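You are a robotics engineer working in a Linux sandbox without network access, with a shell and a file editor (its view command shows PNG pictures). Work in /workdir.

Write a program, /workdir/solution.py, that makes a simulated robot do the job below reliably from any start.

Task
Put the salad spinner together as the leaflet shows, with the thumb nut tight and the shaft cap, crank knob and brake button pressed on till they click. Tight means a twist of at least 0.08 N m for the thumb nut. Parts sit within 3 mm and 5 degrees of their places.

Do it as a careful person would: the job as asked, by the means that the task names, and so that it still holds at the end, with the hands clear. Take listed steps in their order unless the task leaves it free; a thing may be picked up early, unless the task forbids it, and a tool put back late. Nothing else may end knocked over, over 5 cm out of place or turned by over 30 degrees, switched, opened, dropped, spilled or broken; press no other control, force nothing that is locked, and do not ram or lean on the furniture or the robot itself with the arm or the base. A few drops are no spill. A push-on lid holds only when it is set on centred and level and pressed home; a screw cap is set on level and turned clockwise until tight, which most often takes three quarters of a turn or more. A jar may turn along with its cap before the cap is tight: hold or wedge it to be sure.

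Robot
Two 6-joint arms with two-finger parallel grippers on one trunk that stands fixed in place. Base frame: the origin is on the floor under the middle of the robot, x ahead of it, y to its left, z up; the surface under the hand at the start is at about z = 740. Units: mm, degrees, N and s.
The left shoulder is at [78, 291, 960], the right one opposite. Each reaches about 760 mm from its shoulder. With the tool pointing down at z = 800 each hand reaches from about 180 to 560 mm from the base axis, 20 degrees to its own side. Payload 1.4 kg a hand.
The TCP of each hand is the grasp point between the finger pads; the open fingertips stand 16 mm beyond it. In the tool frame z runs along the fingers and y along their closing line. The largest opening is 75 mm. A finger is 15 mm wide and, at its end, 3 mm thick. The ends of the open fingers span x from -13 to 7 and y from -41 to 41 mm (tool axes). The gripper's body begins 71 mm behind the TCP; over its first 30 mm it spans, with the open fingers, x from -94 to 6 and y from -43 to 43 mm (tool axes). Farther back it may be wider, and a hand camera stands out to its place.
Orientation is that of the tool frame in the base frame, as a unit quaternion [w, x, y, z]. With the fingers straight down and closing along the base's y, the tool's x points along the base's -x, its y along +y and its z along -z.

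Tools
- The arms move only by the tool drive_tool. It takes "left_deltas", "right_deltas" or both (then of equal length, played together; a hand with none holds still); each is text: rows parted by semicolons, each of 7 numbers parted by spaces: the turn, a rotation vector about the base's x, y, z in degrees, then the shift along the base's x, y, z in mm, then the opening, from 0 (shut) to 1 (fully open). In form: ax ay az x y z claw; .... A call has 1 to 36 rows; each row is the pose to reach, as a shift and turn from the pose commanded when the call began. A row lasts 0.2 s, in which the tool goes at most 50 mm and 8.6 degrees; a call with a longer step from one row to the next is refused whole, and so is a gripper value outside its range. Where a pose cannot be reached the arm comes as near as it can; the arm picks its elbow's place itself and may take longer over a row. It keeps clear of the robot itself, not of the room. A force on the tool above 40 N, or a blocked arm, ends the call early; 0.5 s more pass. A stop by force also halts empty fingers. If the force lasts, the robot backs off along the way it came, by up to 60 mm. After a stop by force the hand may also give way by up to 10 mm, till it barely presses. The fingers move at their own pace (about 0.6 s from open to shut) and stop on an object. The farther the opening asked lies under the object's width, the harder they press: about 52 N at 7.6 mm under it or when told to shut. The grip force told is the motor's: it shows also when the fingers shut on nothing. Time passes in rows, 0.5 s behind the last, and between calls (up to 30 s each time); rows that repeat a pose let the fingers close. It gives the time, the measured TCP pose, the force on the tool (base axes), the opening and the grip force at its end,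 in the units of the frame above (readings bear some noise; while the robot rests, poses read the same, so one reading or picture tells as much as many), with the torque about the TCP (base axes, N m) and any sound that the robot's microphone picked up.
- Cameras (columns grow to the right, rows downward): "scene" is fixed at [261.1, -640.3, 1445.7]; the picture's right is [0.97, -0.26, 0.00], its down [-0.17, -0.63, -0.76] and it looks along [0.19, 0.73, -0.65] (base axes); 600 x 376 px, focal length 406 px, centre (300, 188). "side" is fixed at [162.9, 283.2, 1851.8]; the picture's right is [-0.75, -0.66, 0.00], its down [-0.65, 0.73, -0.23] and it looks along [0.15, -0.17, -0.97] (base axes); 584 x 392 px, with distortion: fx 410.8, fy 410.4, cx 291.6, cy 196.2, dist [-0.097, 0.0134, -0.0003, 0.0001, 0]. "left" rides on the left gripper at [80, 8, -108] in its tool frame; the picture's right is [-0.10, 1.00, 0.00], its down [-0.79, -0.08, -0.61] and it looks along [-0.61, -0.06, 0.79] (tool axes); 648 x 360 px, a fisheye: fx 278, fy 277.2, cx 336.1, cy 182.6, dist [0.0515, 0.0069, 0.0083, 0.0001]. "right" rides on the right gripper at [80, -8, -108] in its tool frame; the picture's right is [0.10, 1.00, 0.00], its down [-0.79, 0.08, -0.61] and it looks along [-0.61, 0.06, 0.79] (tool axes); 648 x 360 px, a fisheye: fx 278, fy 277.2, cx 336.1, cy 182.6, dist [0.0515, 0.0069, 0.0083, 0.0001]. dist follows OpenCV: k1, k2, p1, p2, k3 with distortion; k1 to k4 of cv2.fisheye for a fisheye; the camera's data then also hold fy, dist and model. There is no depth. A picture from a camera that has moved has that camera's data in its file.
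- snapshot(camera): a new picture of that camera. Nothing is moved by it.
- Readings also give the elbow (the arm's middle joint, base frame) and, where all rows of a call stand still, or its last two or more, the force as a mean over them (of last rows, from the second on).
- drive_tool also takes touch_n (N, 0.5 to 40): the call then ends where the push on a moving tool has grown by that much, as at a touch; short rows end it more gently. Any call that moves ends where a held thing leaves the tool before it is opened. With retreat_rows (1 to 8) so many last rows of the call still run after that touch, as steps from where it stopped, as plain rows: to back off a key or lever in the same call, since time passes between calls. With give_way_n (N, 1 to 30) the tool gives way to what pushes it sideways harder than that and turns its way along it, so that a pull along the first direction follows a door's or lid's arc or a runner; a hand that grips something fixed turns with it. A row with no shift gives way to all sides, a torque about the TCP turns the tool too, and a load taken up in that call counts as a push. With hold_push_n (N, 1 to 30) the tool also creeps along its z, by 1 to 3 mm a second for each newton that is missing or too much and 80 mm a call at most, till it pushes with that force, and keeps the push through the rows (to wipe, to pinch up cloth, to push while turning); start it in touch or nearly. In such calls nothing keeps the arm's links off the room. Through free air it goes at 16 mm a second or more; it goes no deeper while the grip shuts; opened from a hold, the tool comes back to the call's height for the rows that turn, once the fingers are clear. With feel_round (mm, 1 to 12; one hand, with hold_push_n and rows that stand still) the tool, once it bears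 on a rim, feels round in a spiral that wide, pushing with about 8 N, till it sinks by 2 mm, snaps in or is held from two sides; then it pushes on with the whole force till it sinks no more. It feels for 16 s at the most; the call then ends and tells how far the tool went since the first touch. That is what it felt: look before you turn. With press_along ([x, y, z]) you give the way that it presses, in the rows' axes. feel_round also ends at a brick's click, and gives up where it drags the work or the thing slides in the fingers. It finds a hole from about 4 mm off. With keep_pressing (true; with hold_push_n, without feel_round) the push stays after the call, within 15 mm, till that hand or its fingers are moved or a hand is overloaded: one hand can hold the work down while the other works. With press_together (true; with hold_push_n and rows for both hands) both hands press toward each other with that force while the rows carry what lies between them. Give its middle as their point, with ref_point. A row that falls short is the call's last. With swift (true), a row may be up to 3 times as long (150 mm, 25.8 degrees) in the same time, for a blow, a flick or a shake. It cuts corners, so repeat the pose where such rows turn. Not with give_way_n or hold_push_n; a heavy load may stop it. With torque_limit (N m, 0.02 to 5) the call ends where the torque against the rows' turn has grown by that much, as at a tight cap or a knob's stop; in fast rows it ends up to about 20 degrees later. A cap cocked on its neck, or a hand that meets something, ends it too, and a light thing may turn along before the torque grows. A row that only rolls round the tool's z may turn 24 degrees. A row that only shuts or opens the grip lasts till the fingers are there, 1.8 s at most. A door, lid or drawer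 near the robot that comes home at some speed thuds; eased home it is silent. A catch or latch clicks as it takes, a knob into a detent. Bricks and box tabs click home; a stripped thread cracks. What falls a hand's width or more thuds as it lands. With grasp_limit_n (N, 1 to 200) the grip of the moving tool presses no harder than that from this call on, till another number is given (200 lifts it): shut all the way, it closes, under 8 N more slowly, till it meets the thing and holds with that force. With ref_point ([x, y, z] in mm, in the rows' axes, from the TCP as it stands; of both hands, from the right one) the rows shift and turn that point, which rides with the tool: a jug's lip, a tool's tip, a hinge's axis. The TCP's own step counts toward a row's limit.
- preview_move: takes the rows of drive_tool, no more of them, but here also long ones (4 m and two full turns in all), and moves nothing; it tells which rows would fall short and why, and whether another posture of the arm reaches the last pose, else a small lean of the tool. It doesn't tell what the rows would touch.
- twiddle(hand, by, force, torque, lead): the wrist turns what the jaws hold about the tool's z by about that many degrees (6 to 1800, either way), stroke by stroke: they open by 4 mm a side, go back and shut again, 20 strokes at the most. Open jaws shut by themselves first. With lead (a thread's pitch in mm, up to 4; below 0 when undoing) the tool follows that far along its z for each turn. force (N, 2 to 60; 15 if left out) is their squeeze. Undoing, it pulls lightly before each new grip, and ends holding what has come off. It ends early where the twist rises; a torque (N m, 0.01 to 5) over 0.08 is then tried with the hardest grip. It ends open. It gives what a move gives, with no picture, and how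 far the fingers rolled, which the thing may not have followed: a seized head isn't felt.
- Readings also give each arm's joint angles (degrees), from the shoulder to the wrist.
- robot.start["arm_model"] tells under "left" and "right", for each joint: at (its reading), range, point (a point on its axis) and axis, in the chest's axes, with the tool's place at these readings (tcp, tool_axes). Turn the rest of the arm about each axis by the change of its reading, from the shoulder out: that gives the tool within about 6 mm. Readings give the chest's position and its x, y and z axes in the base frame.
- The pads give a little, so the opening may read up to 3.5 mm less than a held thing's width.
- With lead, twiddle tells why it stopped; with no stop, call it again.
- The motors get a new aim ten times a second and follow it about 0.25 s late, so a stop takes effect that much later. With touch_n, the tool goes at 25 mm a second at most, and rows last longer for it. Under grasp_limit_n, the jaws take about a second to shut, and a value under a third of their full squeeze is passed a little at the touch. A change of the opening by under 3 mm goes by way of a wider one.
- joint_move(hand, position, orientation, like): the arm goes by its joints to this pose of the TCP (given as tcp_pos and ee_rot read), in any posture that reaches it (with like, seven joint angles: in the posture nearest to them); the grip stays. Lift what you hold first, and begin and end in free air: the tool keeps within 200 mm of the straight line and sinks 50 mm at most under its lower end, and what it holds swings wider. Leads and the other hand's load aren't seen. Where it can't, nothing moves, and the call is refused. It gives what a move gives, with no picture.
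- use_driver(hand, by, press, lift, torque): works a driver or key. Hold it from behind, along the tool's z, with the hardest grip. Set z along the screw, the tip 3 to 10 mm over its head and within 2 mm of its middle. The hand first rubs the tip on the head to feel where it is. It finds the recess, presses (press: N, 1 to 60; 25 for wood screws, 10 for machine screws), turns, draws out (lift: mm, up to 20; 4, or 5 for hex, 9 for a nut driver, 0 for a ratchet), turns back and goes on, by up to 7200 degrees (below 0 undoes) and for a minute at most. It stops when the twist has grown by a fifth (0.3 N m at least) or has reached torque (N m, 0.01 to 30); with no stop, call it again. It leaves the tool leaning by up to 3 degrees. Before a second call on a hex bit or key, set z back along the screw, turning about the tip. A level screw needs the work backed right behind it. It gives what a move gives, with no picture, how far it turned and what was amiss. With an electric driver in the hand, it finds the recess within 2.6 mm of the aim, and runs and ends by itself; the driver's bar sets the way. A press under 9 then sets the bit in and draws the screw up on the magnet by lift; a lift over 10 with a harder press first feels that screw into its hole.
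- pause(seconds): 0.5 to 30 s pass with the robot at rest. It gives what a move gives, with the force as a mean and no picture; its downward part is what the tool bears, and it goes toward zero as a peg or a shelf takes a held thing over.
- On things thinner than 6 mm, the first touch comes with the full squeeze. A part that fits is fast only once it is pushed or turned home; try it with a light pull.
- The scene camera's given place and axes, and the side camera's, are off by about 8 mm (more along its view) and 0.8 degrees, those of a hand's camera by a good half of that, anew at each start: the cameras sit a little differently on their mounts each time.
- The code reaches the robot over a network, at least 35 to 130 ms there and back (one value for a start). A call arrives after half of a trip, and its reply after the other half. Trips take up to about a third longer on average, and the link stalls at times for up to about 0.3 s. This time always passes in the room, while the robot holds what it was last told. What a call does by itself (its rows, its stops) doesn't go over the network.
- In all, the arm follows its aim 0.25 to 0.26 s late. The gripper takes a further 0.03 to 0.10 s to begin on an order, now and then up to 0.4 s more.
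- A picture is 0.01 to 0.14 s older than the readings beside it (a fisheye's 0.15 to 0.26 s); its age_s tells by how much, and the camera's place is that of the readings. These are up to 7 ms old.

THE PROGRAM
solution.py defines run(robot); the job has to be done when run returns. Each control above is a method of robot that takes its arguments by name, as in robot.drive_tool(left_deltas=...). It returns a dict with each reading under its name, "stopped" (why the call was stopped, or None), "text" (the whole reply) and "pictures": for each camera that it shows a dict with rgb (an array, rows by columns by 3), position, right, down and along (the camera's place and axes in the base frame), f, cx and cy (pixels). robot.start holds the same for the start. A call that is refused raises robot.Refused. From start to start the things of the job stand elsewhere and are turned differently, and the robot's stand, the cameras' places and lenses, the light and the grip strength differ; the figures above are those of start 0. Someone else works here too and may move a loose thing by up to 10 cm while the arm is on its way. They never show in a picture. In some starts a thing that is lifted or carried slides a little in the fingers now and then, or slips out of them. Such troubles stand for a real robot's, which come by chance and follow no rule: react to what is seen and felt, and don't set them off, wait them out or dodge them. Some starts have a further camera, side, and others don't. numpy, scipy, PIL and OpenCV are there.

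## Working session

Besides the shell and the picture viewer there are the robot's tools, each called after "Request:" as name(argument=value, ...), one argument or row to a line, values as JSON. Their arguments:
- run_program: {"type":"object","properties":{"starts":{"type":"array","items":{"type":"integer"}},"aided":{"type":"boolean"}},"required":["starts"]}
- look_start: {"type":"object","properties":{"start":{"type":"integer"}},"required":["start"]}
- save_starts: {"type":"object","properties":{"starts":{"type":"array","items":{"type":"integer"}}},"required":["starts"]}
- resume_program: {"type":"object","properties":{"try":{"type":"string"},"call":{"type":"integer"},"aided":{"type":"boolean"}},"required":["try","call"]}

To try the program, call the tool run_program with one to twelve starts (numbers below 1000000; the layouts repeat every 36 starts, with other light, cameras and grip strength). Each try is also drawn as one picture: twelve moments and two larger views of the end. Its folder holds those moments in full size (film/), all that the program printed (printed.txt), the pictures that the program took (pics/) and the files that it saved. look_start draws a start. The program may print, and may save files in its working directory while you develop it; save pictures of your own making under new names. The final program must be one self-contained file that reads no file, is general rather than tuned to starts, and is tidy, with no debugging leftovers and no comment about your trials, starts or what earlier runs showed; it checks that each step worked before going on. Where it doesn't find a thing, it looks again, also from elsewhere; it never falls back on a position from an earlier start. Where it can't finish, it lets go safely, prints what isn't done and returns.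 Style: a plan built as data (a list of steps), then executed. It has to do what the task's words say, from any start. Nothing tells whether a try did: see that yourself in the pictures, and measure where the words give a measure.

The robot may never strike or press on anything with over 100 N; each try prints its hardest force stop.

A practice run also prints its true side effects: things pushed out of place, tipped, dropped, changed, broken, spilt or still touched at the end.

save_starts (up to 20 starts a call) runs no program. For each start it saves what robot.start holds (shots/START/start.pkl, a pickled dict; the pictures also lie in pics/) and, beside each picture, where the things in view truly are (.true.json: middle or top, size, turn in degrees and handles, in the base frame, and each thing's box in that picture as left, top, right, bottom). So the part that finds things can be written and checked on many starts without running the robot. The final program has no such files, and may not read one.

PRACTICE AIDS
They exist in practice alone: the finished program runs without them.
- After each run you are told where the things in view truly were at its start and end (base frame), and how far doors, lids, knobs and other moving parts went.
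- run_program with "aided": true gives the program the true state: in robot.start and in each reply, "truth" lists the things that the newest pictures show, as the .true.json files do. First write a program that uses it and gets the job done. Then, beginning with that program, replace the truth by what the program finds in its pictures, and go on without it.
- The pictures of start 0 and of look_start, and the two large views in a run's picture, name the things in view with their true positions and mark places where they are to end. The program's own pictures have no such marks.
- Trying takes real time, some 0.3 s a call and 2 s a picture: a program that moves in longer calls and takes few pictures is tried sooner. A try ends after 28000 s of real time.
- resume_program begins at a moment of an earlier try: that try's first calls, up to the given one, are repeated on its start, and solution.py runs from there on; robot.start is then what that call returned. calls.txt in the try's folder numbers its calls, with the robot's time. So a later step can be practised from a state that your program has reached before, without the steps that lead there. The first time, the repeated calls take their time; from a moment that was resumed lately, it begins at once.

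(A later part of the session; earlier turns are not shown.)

Request:
run_program(
  starts=[187,195,198,204,214,223,181,184,190,203,211,207],
)

```text
start 187: the program ran to its end; ended at 1091 s after 506 calls; force stops 0; side effects: none; picture: runs/045_start187/film.png
truly, at the start (base frame, mm): spinner basket middle [507.0, 217.0, 790.0], turned -90.0 degrees; drive disc middle [373.0, 415.0, 773.0], turned 70.0 degrees; spinner lid middle [488.0, -326.0, 773.0], turned 27.0 degrees; small gear middle [398.0, 151.0, 758.0], turned 102.0 degrees; crank wheel middle [374.0, -138.0, 764.0], turned -105.0 degrees; shaft cap middle [342.0, 164.0, 760.0], turned -11.0 degrees; thumb nut middle [260.0, -207.0, 748.0], turned 75.0 degrees; crank knob middle [307.0, -439.0, 756.0], turned 70.0 degrees; brake button middle [368.0, 2.0, 759.0], turned -80.0 degrees; green napkin middle [400.0, 683.0, 760.0], its own corners [[421.0, 668.0, 740.0], [383.0, 562.0, 741.0], [446.0, 643.0, 751.0], [382.0, 827.0, 741.0]], 18% lying open; spinner bowl middle [492.0, 12.0, 799.0], turned -90.0 degrees; spinner board middle [447.0, 12.0, 759.0], turned -90.0 degrees
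truly, at the end (base frame, mm): spinner basket middle [493.0, 11.0, 798.0], turned -113.0 degrees; drive disc middle [493.0, 11.0, 850.0], turned 19.0 degrees; spinner lid middle [493.0, 11.0, 860.0], turned 139.0 degrees; small gear middle [493.0, 11.0, 856.0], turned 139.0 degrees; crank wheel middle [458.0, 41.0, 863.0], turned -151.0 degrees; shaft cap middle [493.0, 11.0, 871.0], turned -40.0 degrees; thumb nut middle [459.0, 41.0, 880.0], turned 134.0 degrees; crank knob middle [438.0, 29.0, 877.0], turned 47.0 degrees; brake button middle [533.0, 56.0, 857.0], turned -39.0 degrees; green napkin middle [400.0, 683.0, 760.0], its own corners [[421.0, 668.0, 740.0], [383.0, 562.0, 741.0], [446.0, 643.0, 751.0], [382.0, 827.0, 741.0]], 18% lying open
The salad spinner is put together.

start 195: the program ran to its end; ended at 1209 s after 564 calls; force stops 0; side effects: none; picture: runs/045_start195/film.png
truly, at the start (base frame, mm): spinner basket middle [557.0, 317.0, 790.0], turned -90.0 degrees; drive disc middle [488.0, 523.0, 773.0], turned -176.0 degrees; spinner lid middle [554.0, -216.0, 773.0], turned -156.0 degrees; small gear middle [366.0, 528.0, 758.0], turned 117.0 degrees; crank wheel middle [374.0, 43.0, 764.0], turned 2.0 degrees; shaft cap middle [452.0, 390.0, 760.0], turned 4.0 degrees; thumb nut middle [393.0, -125.0, 760.0], turned 37.0 degrees; crank knob middle [404.0, -168.0, 768.0], turned 106.0 degrees; brake button middle [350.0, 108.0, 759.0], turned -169.0 degrees; spinner bowl middle [542.0, 112.0, 799.0], turned -90.0 degrees; spinner board middle [497.0, 112.0, 759.0], turned -90.0 degrees
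truly, at the end (base frame, mm): spinner basket middle [548.0, 108.0, 798.0], turned -108.0 degrees; drive disc middle [548.0, 109.0, 850.0], turned 135.0 degrees; spinner lid middle [548.0, 110.0, 860.0], turned -52.0 degrees; small gear middle [547.0, 109.0, 856.0], turned 80.0 degrees; crank wheel middle [577.0, 74.0, 863.0], turned -113.0 degrees; shaft cap middle [548.0, 109.0, 871.0], turned -27.0 degrees; thumb nut middle [576.0, 74.0, 880.0], turned 35.0 degrees; crank knob middle [567.0, 52.0, 877.0], turned 176.0 degrees; brake button middle [501.0, 73.0, 857.0], turned -170.0 degrees; green napkin middle [450.0, 783.0, 760.0], its own corners [[471.0, 768.0, 740.0], [433.0, 662.0, 741.0], [496.0, 743.0, 751.0], [432.0, 926.0, 741.0]], 18% lying open
The salad spinner is put together.

start 198: the program ran to its end; ended at 1021 s after 489 calls; force stops 0; side effects: none; picture: runs/045_start198/film.png
truly, at the start (base frame, mm): spinner basket middle [557.0, 367.0, 790.0], turned -90.0 degrees; drive disc middle [437.0, 578.0, 773.0], turned 83.0 degrees; spinner lid middle [537.0, -73.0, 773.0], turned -90.0 degrees; small gear middle [434.0, 321.0, 758.0], turned -80.0 degrees; crank wheel middle [364.0, -122.0, 764.0], turned 6.0 degrees; shaft cap middle [334.0, 296.0, 760.0], turned 35.0 degrees; thumb nut middle [479.0, -220.0, 760.0], turned 78.0 degrees; crank knob middle [371.0, 38.0, 768.0], turned -10.0 degrees; brake button middle [342.0, 405.0, 759.0], turned 54.0 degrees; spinner bowl middle [542.0, 162.0, 799.0], turned -90.0 degrees; spinner board middle [497.0, 162.0, 759.0], turned -90.0 degrees
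truly, at the end (base frame, mm): spinner basket middle [543.0, 161.0, 798.0], turned -113.0 degrees; drive disc middle [542.0, 161.0, 850.0], turned 46.0 degrees; spinner lid middle [542.0, 161.0, 860.0], turned -133.0 degrees; small gear middle [542.0, 161.0, 856.0], turned -81.0 degrees; crank wheel middle [511.0, 128.0, 863.0], turned 152.0 degrees; shaft cap middle [542.0, 161.0, 871.0], turned -55.0 degrees; thumb nut middle [510.0, 128.0, 880.0], turned 132.0 degrees; crank knob middle [489.0, 139.0, 877.0], turned 14.0 degrees; brake button middle [498.0, 202.0, 857.0], turned 3.0 degrees
The salad spinner is put together.

start 204: the program ran to its end; ended at 1155 s after 540 calls; force stops 0; side effects: none; picture: runs/045_start204/film.png
truly, at the start (base frame, mm): spinner basket middle [525.0, 326.0, 790.0], turned 18.0 degrees; drive disc middle [409.0, 547.0, 772.0], turned 165.0 degrees; spinner lid middle [487.0, -123.0, 773.0], turned -90.0 degrees; small gear middle [256.0, -30.0, 746.0], turned -41.0 degrees; crank wheel middle [292.0, -234.0, 764.0], turned -8.0 degrees; shaft cap middle [383.0, 280.0, 760.0], turned -161.0 degrees; thumb nut middle [361.0, -230.0, 760.0], turned -89.0 degrees; crank knob middle [311.0, 47.0, 768.0], turned 18.0 degrees; brake button middle [306.0, 267.0, 759.0], turned -45.0 degrees; spinner bowl middle [492.0, 112.0, 799.0], turned -90.0 degrees; spinner board middle [447.0, 112.0, 759.0], turned -90.0 degrees
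truly, at the end (base frame, mm): spinner basket middle [491.0, 111.0, 798.0], turned -5.0 degrees; drive disc middle [491.0, 111.0, 850.0], turned 69.0 degrees; spinner lid middle [491.0, 111.0, 860.0], turned -112.0 degrees; small gear middle [491.0, 111.0, 856.0], turned 132.0 degrees; crank wheel middle [474.0, 69.0, 863.0], turned -23.0 degrees; shaft cap middle [491.0, 111.0, 871.0], turned -147.0 degrees; thumb nut middle [474.0, 69.0, 880.0], turned -59.0 degrees; crank knob middle [496.0, 60.0, 877.0], turned 31.0 degrees; brake button middle [435.0, 134.0, 857.0], turned -75.0 degrees; green napkin middle [400.0, 783.0, 760.0], its own corners [[421.0, 768.0, 740.0], [383.0, 662.0, 741.0], [446.0, 743.0, 751.0], [382.0, 927.0, 741.0]], 18% lying open
lid: the lid does not lie as it seemed
cap: the left arm does not reach
The salad spinner is put together.

start 214: the program ran to its end; ended at 1176 s after 550 calls; force stops 0; side effects: none; picture: runs/045_start214/film.png
truly, at the start (base frame, mm): spinner basket middle [572.0, 354.0, 790.0], turned 1.0 degrees; drive disc middle [439.0, 582.0, 773.0], turned -22.0 degrees; spinner lid middle [519.0, -132.0, 773.0], turned -1.0 degrees; small gear middle [308.0, 238.0, 746.0], turned 108.0 degrees; crank wheel middle [547.0, 15.0, 764.0], turned 174.0 degrees; shaft cap middle [427.0, 240.0, 760.0], turned -36.0 degrees; thumb nut middle [311.0, -261.0, 748.0], turned -175.0 degrees; crank knob middle [481.0, 34.0, 768.0], turned -94.0 degrees; brake button middle [318.0, 87.0, 747.0], turned 76.0 degrees; spinner bowl middle [542.0, 162.0, 799.0], turned -90.0 degrees; spinner board middle [497.0, 162.0, 759.0], turned -90.0 degrees
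truly, at the end (base frame, mm): spinner basket middle [545.0, 160.0, 798.0], turned -8.0 degrees; drive disc middle [544.0, 161.0, 850.0], turned -59.0 degrees; spinner lid middle [544.0, 162.0, 860.0], turned 116.0 degrees; small gear middle [544.0, 161.0, 856.0], turned 124.0 degrees; crank wheel middle [524.0, 203.0, 863.0], turned 154.0 degrees; shaft cap middle [544.0, 161.0, 871.0], turned -22.0 degrees; thumb nut middle [524.0, 203.0, 880.0], turned -122.0 degrees; crank knob middle [502.0, 213.0, 877.0], turned -41.0 degrees; brake button middle [598.0, 188.0, 857.0], turned 65.0 degrees
nut: the nut does not lie as it seemed
The salad spinner is put together.

start 223: the program ran to its end; ended at 1291 s after 602 calls; force stops 0; side effects: none; picture: runs/045_start223/film.png
truly, at the start (base frame, mm): spinner basket middle [507.0, 217.0, 790.0], turned -90.0 degrees; drive disc middle [373.0, 415.0, 773.0], turned 70.0 degrees; spinner lid middle [488.0, -326.0, 773.0], turned 27.0 degrees; small gear middle [398.0, 151.0, 758.0], turned 102.0 degrees; crank wheel middle [374.0, -138.0, 764.0], turned -105.0 degrees; shaft cap middle [342.0, 164.0, 760.0], turned -11.0 degrees; thumb nut middle [260.0, -207.0, 748.0], turned 75.0 degrees; crank knob middle [307.0, -439.0, 756.0], turned 70.0 degrees; brake button middle [368.0, 2.0, 759.0], turned -80.0 degrees; green napkin middle [400.0, 683.0, 760.0], its own corners [[421.0, 668.0, 740.0], [383.0, 562.0, 741.0], [446.0, 643.0, 751.0], [382.0, 827.0, 741.0]], 18% lying open; spinner bowl middle [492.0, 12.0, 799.0], turned -90.0 degrees; spinner board middle [447.0, 12.0, 759.0], turned -90.0 degrees
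truly, at the end (base frame, mm): spinner basket middle [493.0, 11.0, 798.0], turned -113.0 degrees; drive disc middle [493.0, 11.0, 850.0], turned 20.0 degrees; spinner lid middle [493.0, 12.0, 860.0], turned 134.0 degrees; small gear middle [493.0, 12.0, 856.0], turned 144.0 degrees; crank wheel middle [462.0, 45.0, 863.0], turned -162.0 degrees; shaft cap middle [493.0, 11.0, 871.0], turned -24.0 degrees; thumb nut middle [462.0, 45.0, 880.0], turned 90.0 degrees; crank knob middle [439.0, 38.0, 877.0], turned -141.0 degrees; brake button middle [537.0, 53.0, 857.0], turned -73.0 degrees; green napkin middle [400.0, 683.0, 760.0], its own corners [[421.0, 668.0, 740.0], [383.0, 562.0, 741.0], [446.0, 643.0, 751.0], [382.0, 827.0, 741.0]], 18% lying open
nut: the hand does not get to the nut
nut: the hand does not get to the nut
button: the button does not lie as it seemed
button: the hand does not get to the button
The salad spinner is put together.

start 181: the program ran to its end; ended at 1254 s after 586 calls; force stops 0; side effects: none; picture: runs/045_start181/film.png
truly, at the start (base frame, mm): spinner basket middle [565.0, 388.0, 790.0], turned 97.0 degrees; drive disc middle [374.0, 546.0, 769.0], turned -173.0 degrees; spinner lid middle [410.0, -338.0, 770.0], turned 44.0 degrees; small gear middle [333.0, 258.0, 758.0], turned -18.0 degrees; crank wheel middle [392.0, 30.0, 764.0], turned -84.0 degrees; shaft cap middle [539.0, -77.0, 760.0], turned 126.0 degrees; thumb nut middle [467.0, -155.0, 760.0], turned -2.0 degrees; crank knob middle [409.0, -111.0, 768.0], turned -178.0 degrees; brake button middle [578.0, -21.0, 759.0], turned -52.0 degrees; spinner bowl middle [542.0, 112.0, 799.0], turned -90.0 degrees; spinner board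 middle [497.0, 112.0, 759.0], turned -90.0 degrees
truly, at the end (base frame, mm): spinner basket middle [544.0, 110.0, 798.0], turned 57.0 degrees; drive disc middle [544.0, 110.0, 850.0], turned 89.0 degrees; spinner lid middle [544.0, 111.0, 860.0], turned 102.0 degrees; small gear middle [544.0, 110.0, 856.0], turned 18.0 degrees; crank wheel middle [534.0, 155.0, 863.0], turned -167.0 degrees; shaft cap middle [544.0, 110.0, 871.0], turned 144.0 degrees; thumb nut middle [534.0, 155.0, 880.0], turned 33.0 degrees; crank knob middle [511.0, 150.0, 877.0], turned -130.0 degrees; brake button middle [603.0, 123.0, 857.0], turned -57.0 degrees; green napkin middle [450.0, 783.0, 760.0], its own corners [[471.0, 768.0, 740.0], [433.0, 662.0, 741.0], [496.0, 743.0, 751.0], [432.0, 926.0, 741.0]], 18% lying open
button: the hand does not get to the button
lid: the seat is not where it was
The salad spinner is put together.

start 184: the program ran to its end; ended at 1981 s after 919 calls; force stops 0; side effects: none; picture: runs/045_start184/film.png
truly, at the start (base frame, mm): spinner basket middle [507.0, 217.0, 790.0], turned -90.0 degrees; drive disc middle [445.0, 397.0, 773.0], turned 0.0 degrees; spinner lid middle [407.0, -422.0, 773.0], turned -176.0 degrees; small gear middle [275.0, 228.0, 754.0], turned -122.0 degrees; crank wheel middle [292.0, -40.0, 764.0], turned 114.0 degrees; shaft cap middle [398.0, 237.0, 760.0], turned 107.0 degrees; thumb nut middle [296.0, -209.0, 760.0], turned 81.0 degrees; crank knob middle [349.0, -147.0, 768.0], turned -4.0 degrees; brake button middle [391.0, 156.0, 759.0], turned 140.0 degrees; spinner bowl middle [492.0, 12.0, 799.0], turned -90.0 degrees; spinner board middle [447.0, 12.0, 759.0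], turned -90.0 degrees
truly, at the end (base frame, mm): spinner basket middle [493.0, 12.0, 798.0], turned -115.0 degrees; drive disc middle [494.0, 12.0, 850.0], turned -56.0 degrees; spinner lid middle [494.0, 12.0, 860.0], turned -132.0 degrees; small gear middle [494.0, 12.0, 856.0], turned 134.0 degrees; crank wheel middle [512.0, -29.0, 862.0], turned -157.0 degrees; shaft cap middle [494.0, 12.0, 871.0], turned 91.0 degrees; thumb nut middle [526.0, -34.0, 874.0], turned -179.0 degrees; crank knob middle [333.0, -236.0, 768.0], turned -4.0 degrees; brake button middle [391.0, 156.0, 759.0], turned 140.0 degrees; green napkin middle [400.0, 683.0, 760.0], its own corners [[421.0, 668.0, 740.0], [383.0, 562.0, 741.0], [446.0, 643.0, 751.0], [382.0, 827.0, 741.0]], 18% lying open
nut: the nut does not go down
nut: the nut was not found
nut: the nut was not found
nut: the nut was not found
nut: the nut was not found
nut: the nut was not found
nut: the nut was not found
nut: the nut was not found
nut: the nut was not found
nut: the nut was not found
nut: the nut was not found
nut: the nut was not found
Stopped: the nut could not be brought home. Not done: nut (screw), knob (click), button (click), lid (review)

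start 190: the program ran to its end; ended at 1088 s after 512 calls; force stops 0; side effects: none; picture: runs/045_start190/film.png
truly, at the start (base frame, mm): spinner basket middle [557.0, 267.0, 790.0], turned -90.0 degrees; drive disc middle [451.0, 470.0, 773.0], turned -159.0 degrees; spinner lid middle [537.0, -173.0, 773.0], turned -90.0 degrees; small gear middle [341.0, 153.0, 758.0], turned 133.0 degrees; crank wheel middle [389.0, -7.0, 764.0], turned -143.0 degrees; shaft cap middle [483.0, -52.0, 760.0], turned -88.0 degrees; thumb nut middle [485.0, -338.0, 760.0], turned 30.0 degrees; crank knob middle [366.0, -388.0, 756.0], turned 57.0 degrees; brake button middle [322.0, 77.0, 753.0], turned -73.0 degrees; spinner bowl middle [542.0, 62.0, 799.0], turned -90.0 degrees; spinner board middle [497.0, 62.0, 759.0], turned -90.0 degrees
truly, at the end (base frame, mm): spinner basket middle [542.0, 60.0, 798.0], turned -112.0 degrees; drive disc middle [542.0, 60.0, 850.0], turned 149.0 degrees; spinner lid middle [543.0, 60.0, 860.0], turned -155.0 degrees; small gear middle [542.0, 60.0, 856.0], turned -157.0 degrees; crank wheel middle [502.0, 41.0, 863.0], turned 178.0 degrees; shaft cap middle [542.0, 60.0, 871.0], turned -86.0 degrees; thumb nut middle [501.0, 41.0, 880.0], turned 62.0 degrees; crank knob middle [478.0, 42.0, 877.0], turned 20.0 degrees; brake button middle [518.0, 114.0, 857.0], turned 5.0 degrees; green napkin middle [450.0, 733.0, 760.0], its own corners [[471.0, 718.0, 740.0], [433.0, 612.0, 741.0], [496.0, 693.0, 751.0], [432.0, 876.0, 741.0]], 18% lying open
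The salad spinner is put together.

start 203: the program ran to its end; ended at 1358 s after 661 calls; force stops 0; side effects: none; picture: runs/045_start203/film.png
truly, at the start (base frame, mm): spinner basket middle [507.0, 217.0, 790.0], turned -90.0 degrees; drive disc middle [355.0, 436.0, 773.0], turned -92.0 degrees; spinner lid middle [487.0, -223.0, 773.0], turned -90.0 degrees; small gear middle [483.0, 339.0, 758.0], turned 65.0 degrees; crank wheel middle [275.0, -67.0, 762.0], turned 92.0 degrees; shaft cap middle [332.0, 202.0, 760.0], turned -127.0 degrees; thumb nut middle [292.0, 49.0, 760.0], turned 77.0 degrees; crank knob middle [385.0, -412.0, 768.0], turned 57.0 degrees; brake button middle [288.0, 226.0, 759.0], turned 84.0 degrees; spinner bowl middle [492.0, 12.0, 799.0], turned -90.0 degrees; spinner board middle [447.0, 12.0, 759.0], turned -90.0 degrees
truly, at the end (base frame, mm): spinner basket middle [493.0, 12.0, 798.0], turned -96.0 degrees; drive disc middle [493.0, 11.0, 850.0], turned -173.0 degrees; spinner lid middle [493.0, 11.0, 860.0], turned -83.0 degrees; small gear middle [493.0, 11.0, 856.0], turned 9.0 degrees; crank wheel middle [498.0, -34.0, 863.0], turned 171.0 degrees; shaft cap middle [493.0, 11.0, 871.0], turned -143.0 degrees; thumb nut middle [498.0, -34.0, 880.0], turned 45.0 degrees; crank knob middle [474.0, -31.0, 877.0], turned 72.0 degrees; brake button middle [433.0, 4.0, 857.0], turned 77.0 degrees; green napkin middle [400.0, 683.0, 760.0], its own corners [[421.0, 668.0, 740.0], [383.0, 562.0, 741.0], [446.0, 643.0, 751.0], [382.0, 827.0, 741.0]], 18% lying open
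basket: the basket does not sit in the hand as it should
button: the button does not go on
The salad spinner is put together.

start 211: the program ran to its end; ended at 1382 s after 646 calls; force stops 1, the hardest at 40 N; side effects: none; picture: runs/045_start211/film.png
truly, at the start (base frame, mm): spinner basket middle [557.0, 217.0, 790.0], turned -90.0 degrees; drive disc middle [440.0, 412.0, 773.0], turned -98.0 degrees; spinner lid middle [508.0, -380.0, 773.0], turned 1.0 degrees; small gear middle [411.0, 204.0, 758.0], turned -104.0 degrees; crank wheel middle [580.0, -211.0, 764.0], turned -46.0 degrees; shaft cap middle [375.0, -83.0, 760.0], turned 53.0 degrees; thumb nut middle [313.0, -410.0, 752.0], turned -91.0 degrees; crank knob middle [370.0, -227.0, 768.0], turned 88.0 degrees; brake button middle [610.0, -125.0, 759.0], turned -48.0 degrees; spinner bowl middle [542.0, 12.0, 799.0], turned -90.0 degrees; spinner board middle [497.0, 12.0, 759.0], turned -90.0 degrees
truly, at the end (base frame, mm): spinner basket middle [540.0, 9.0, 798.0], turned -117.0 degrees; drive disc middle [541.0, 10.0, 850.0], turned -158.0 degrees; spinner lid middle [540.0, 10.0, 860.0], turned 119.0 degrees; small gear middle [541.0, 10.0, 857.0], turned -112.0 degrees; crank wheel middle [517.0, 50.0, 863.0], turned 46.0 degrees; shaft cap middle [541.0, 10.0, 871.0], turned 61.0 degrees; thumb nut middle [518.0, 50.0, 880.0], turned -131.0 degrees; crank knob middle [534.0, 68.0, 877.0], turned -171.0 degrees; brake button middle [593.0, 40.0, 857.0], turned -57.0 degrees; green napkin middle [450.0, 683.0, 760.0], its own corners [[471.0, 668.0, 740.0], [433.0, 562.0, 741.0], [496.0, 643.0, 751.0], [432.0, 826.0, 741.0]], 18% lying open
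lid: the right arm did not get through
The salad spinner is put together.

start 207: the program ran to its end; ended at 1134 s after 544 calls; force stops 0; side effects: none; picture: runs/045_start207/film.png
truly, at the start (base frame, mm): spinner basket middle [557.0, 267.0, 790.0], turned -90.0 degrees; drive disc middle [421.0, 499.0, 772.0], turned 126.0 degrees; spinner lid middle [466.0, -177.0, 773.0], turned -97.0 degrees; small gear middle [326.0, 161.0, 754.0], turned -99.0 degrees; crank wheel middle [356.0, -3.0, 764.0], turned -32.0 degrees; shaft cap middle [426.0, 340.0, 760.0], turned -103.0 degrees; thumb nut middle [386.0, -390.0, 748.0], turned 60.0 degrees; crank knob middle [602.0, -212.0, 768.0], turned 35.0 degrees; brake button middle [370.0, 224.0, 759.0], turned 37.0 degrees; spinner bowl middle [542.0, 62.0, 799.0], turned -90.0 degrees; spinner board middle [497.0, 62.0, 759.0], turned -90.0 degrees; green napkin middle [450.0, 733.0, 760.0], its own corners [[471.0, 718.0, 740.0], [433.0, 612.0, 741.0], [496.0, 693.0, 751.0], [432.0, 876.0, 741.0]], 18% lying open
truly, at the end (base frame, mm): spinner basket middle [543.0, 61.0, 798.0], turned -107.0 degrees; drive disc middle [543.0, 61.0, 850.0], turned 32.0 degrees; spinner lid middle [542.0, 61.0, 860.0], turned -163.0 degrees; small gear middle [543.0, 61.0, 856.0], turned 88.0 degrees; crank wheel middle [499.0, 48.0, 863.0], turned -149.0 degrees; shaft cap middle [543.0, 61.0, 871.0], turned -117.0 degrees; thumb nut middle [498.0, 48.0, 880.0], turned 174.0 degrees; crank knob middle [478.0, 36.0, 877.0], turned 61.0 degrees; brake button middle [525.0, 119.0, 857.0], turned 31.0 degrees; green napkin middle [450.0, 733.0, 760.0], its own corners [[471.0, 718.0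, 740.0], [433.0, 612.0, 741.0], [496.0, 693.0, 751.0], [432.0, 876.0, 741.0]], 18% lying open
The salad spinner is put together.
```

View /workdir/runs/045_start184/film.png

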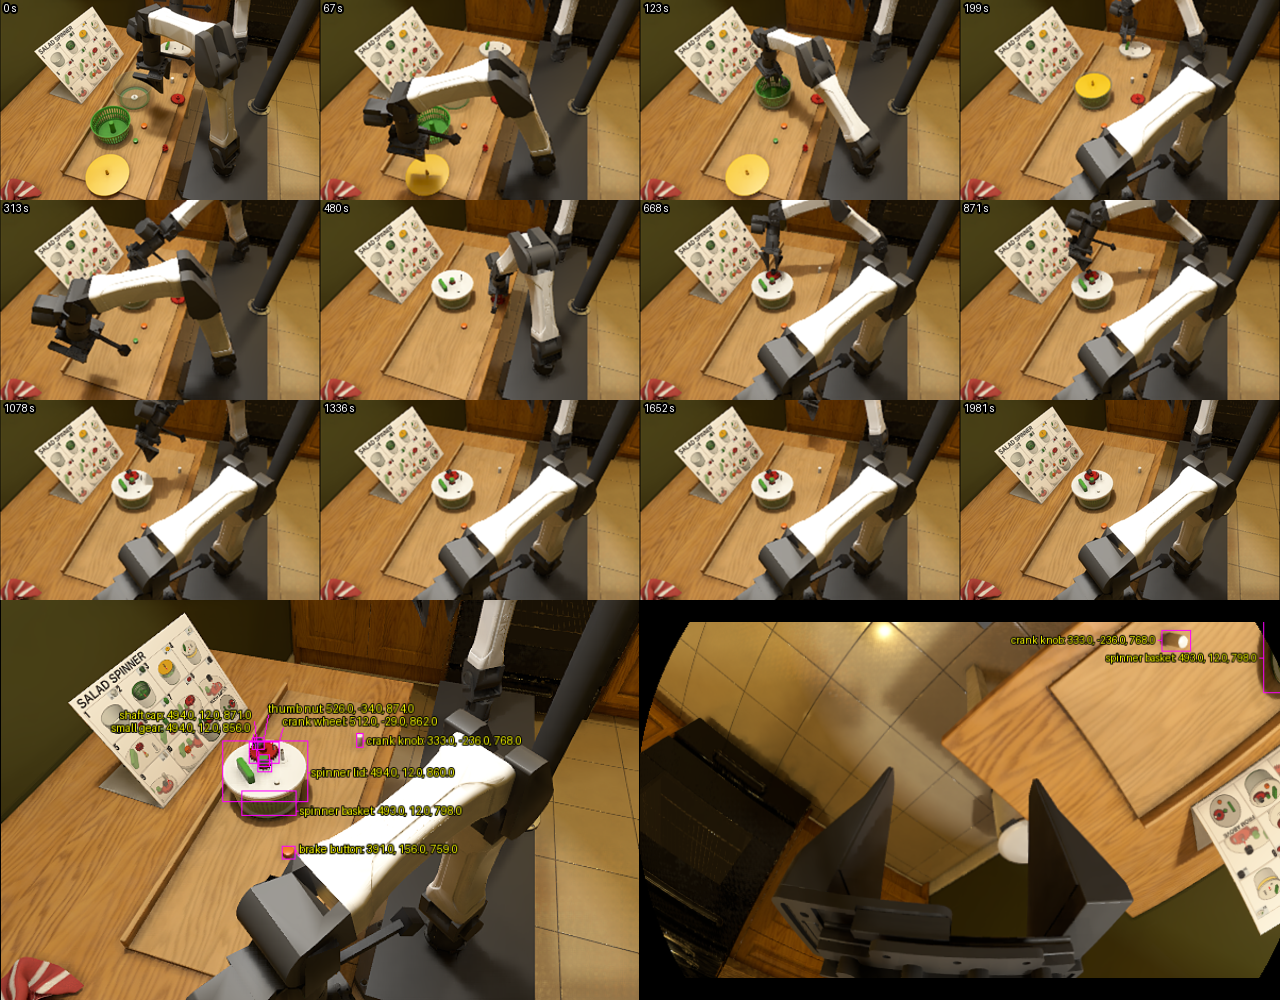

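```bash
cd /workdir; cmp solution.py tmp/solution_044.py && echo same; ls runs/045_start184/pics/*.png | sed 's/.*\///; s/.png//' | head -90 | tr '\n' ' '; echo; grep -v -E "drive_tool$|snapshot$|joint_move$" runs/045_start211/calls.txt | head; cat runs/045_start211/printed.txt
```

```text
same
000_left 000_right 000_scene 000_side 004_left 006_left 009_left 011_left 014_left 019_right 022_right 024_right 027_right 029_right 036_left 051_left 052_right 057_left 058_right 067_left 068_right 074_left 086_left 087_right 092_left 093_right 100_left 101_right 107_right 110_right 115_right 131_right 132_left 139_right 140_left 146_right 147_left 153_left 156_left 164_right 178_right 179_left 182_right 183_left 191_right 192_left 204_right 205_left 211_left 213_left 216_left 225_left 226_right 232_left 233_right 240_left 241_right 246_left 253_right 259_left 270_left 271_right 275_left 276_right 283_left 284_right 290_left 291_right 298_right 301_right 309_left 319_left 320_right 325_left 326_right 329_left 330_right 336_left 337_right 343_right 353_right 363_right 372_right 382_right 392_right 398_right 406_left 408_left 415_right 417_right 
lid: the right arm did not get through
The salad spinner is put together.
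```

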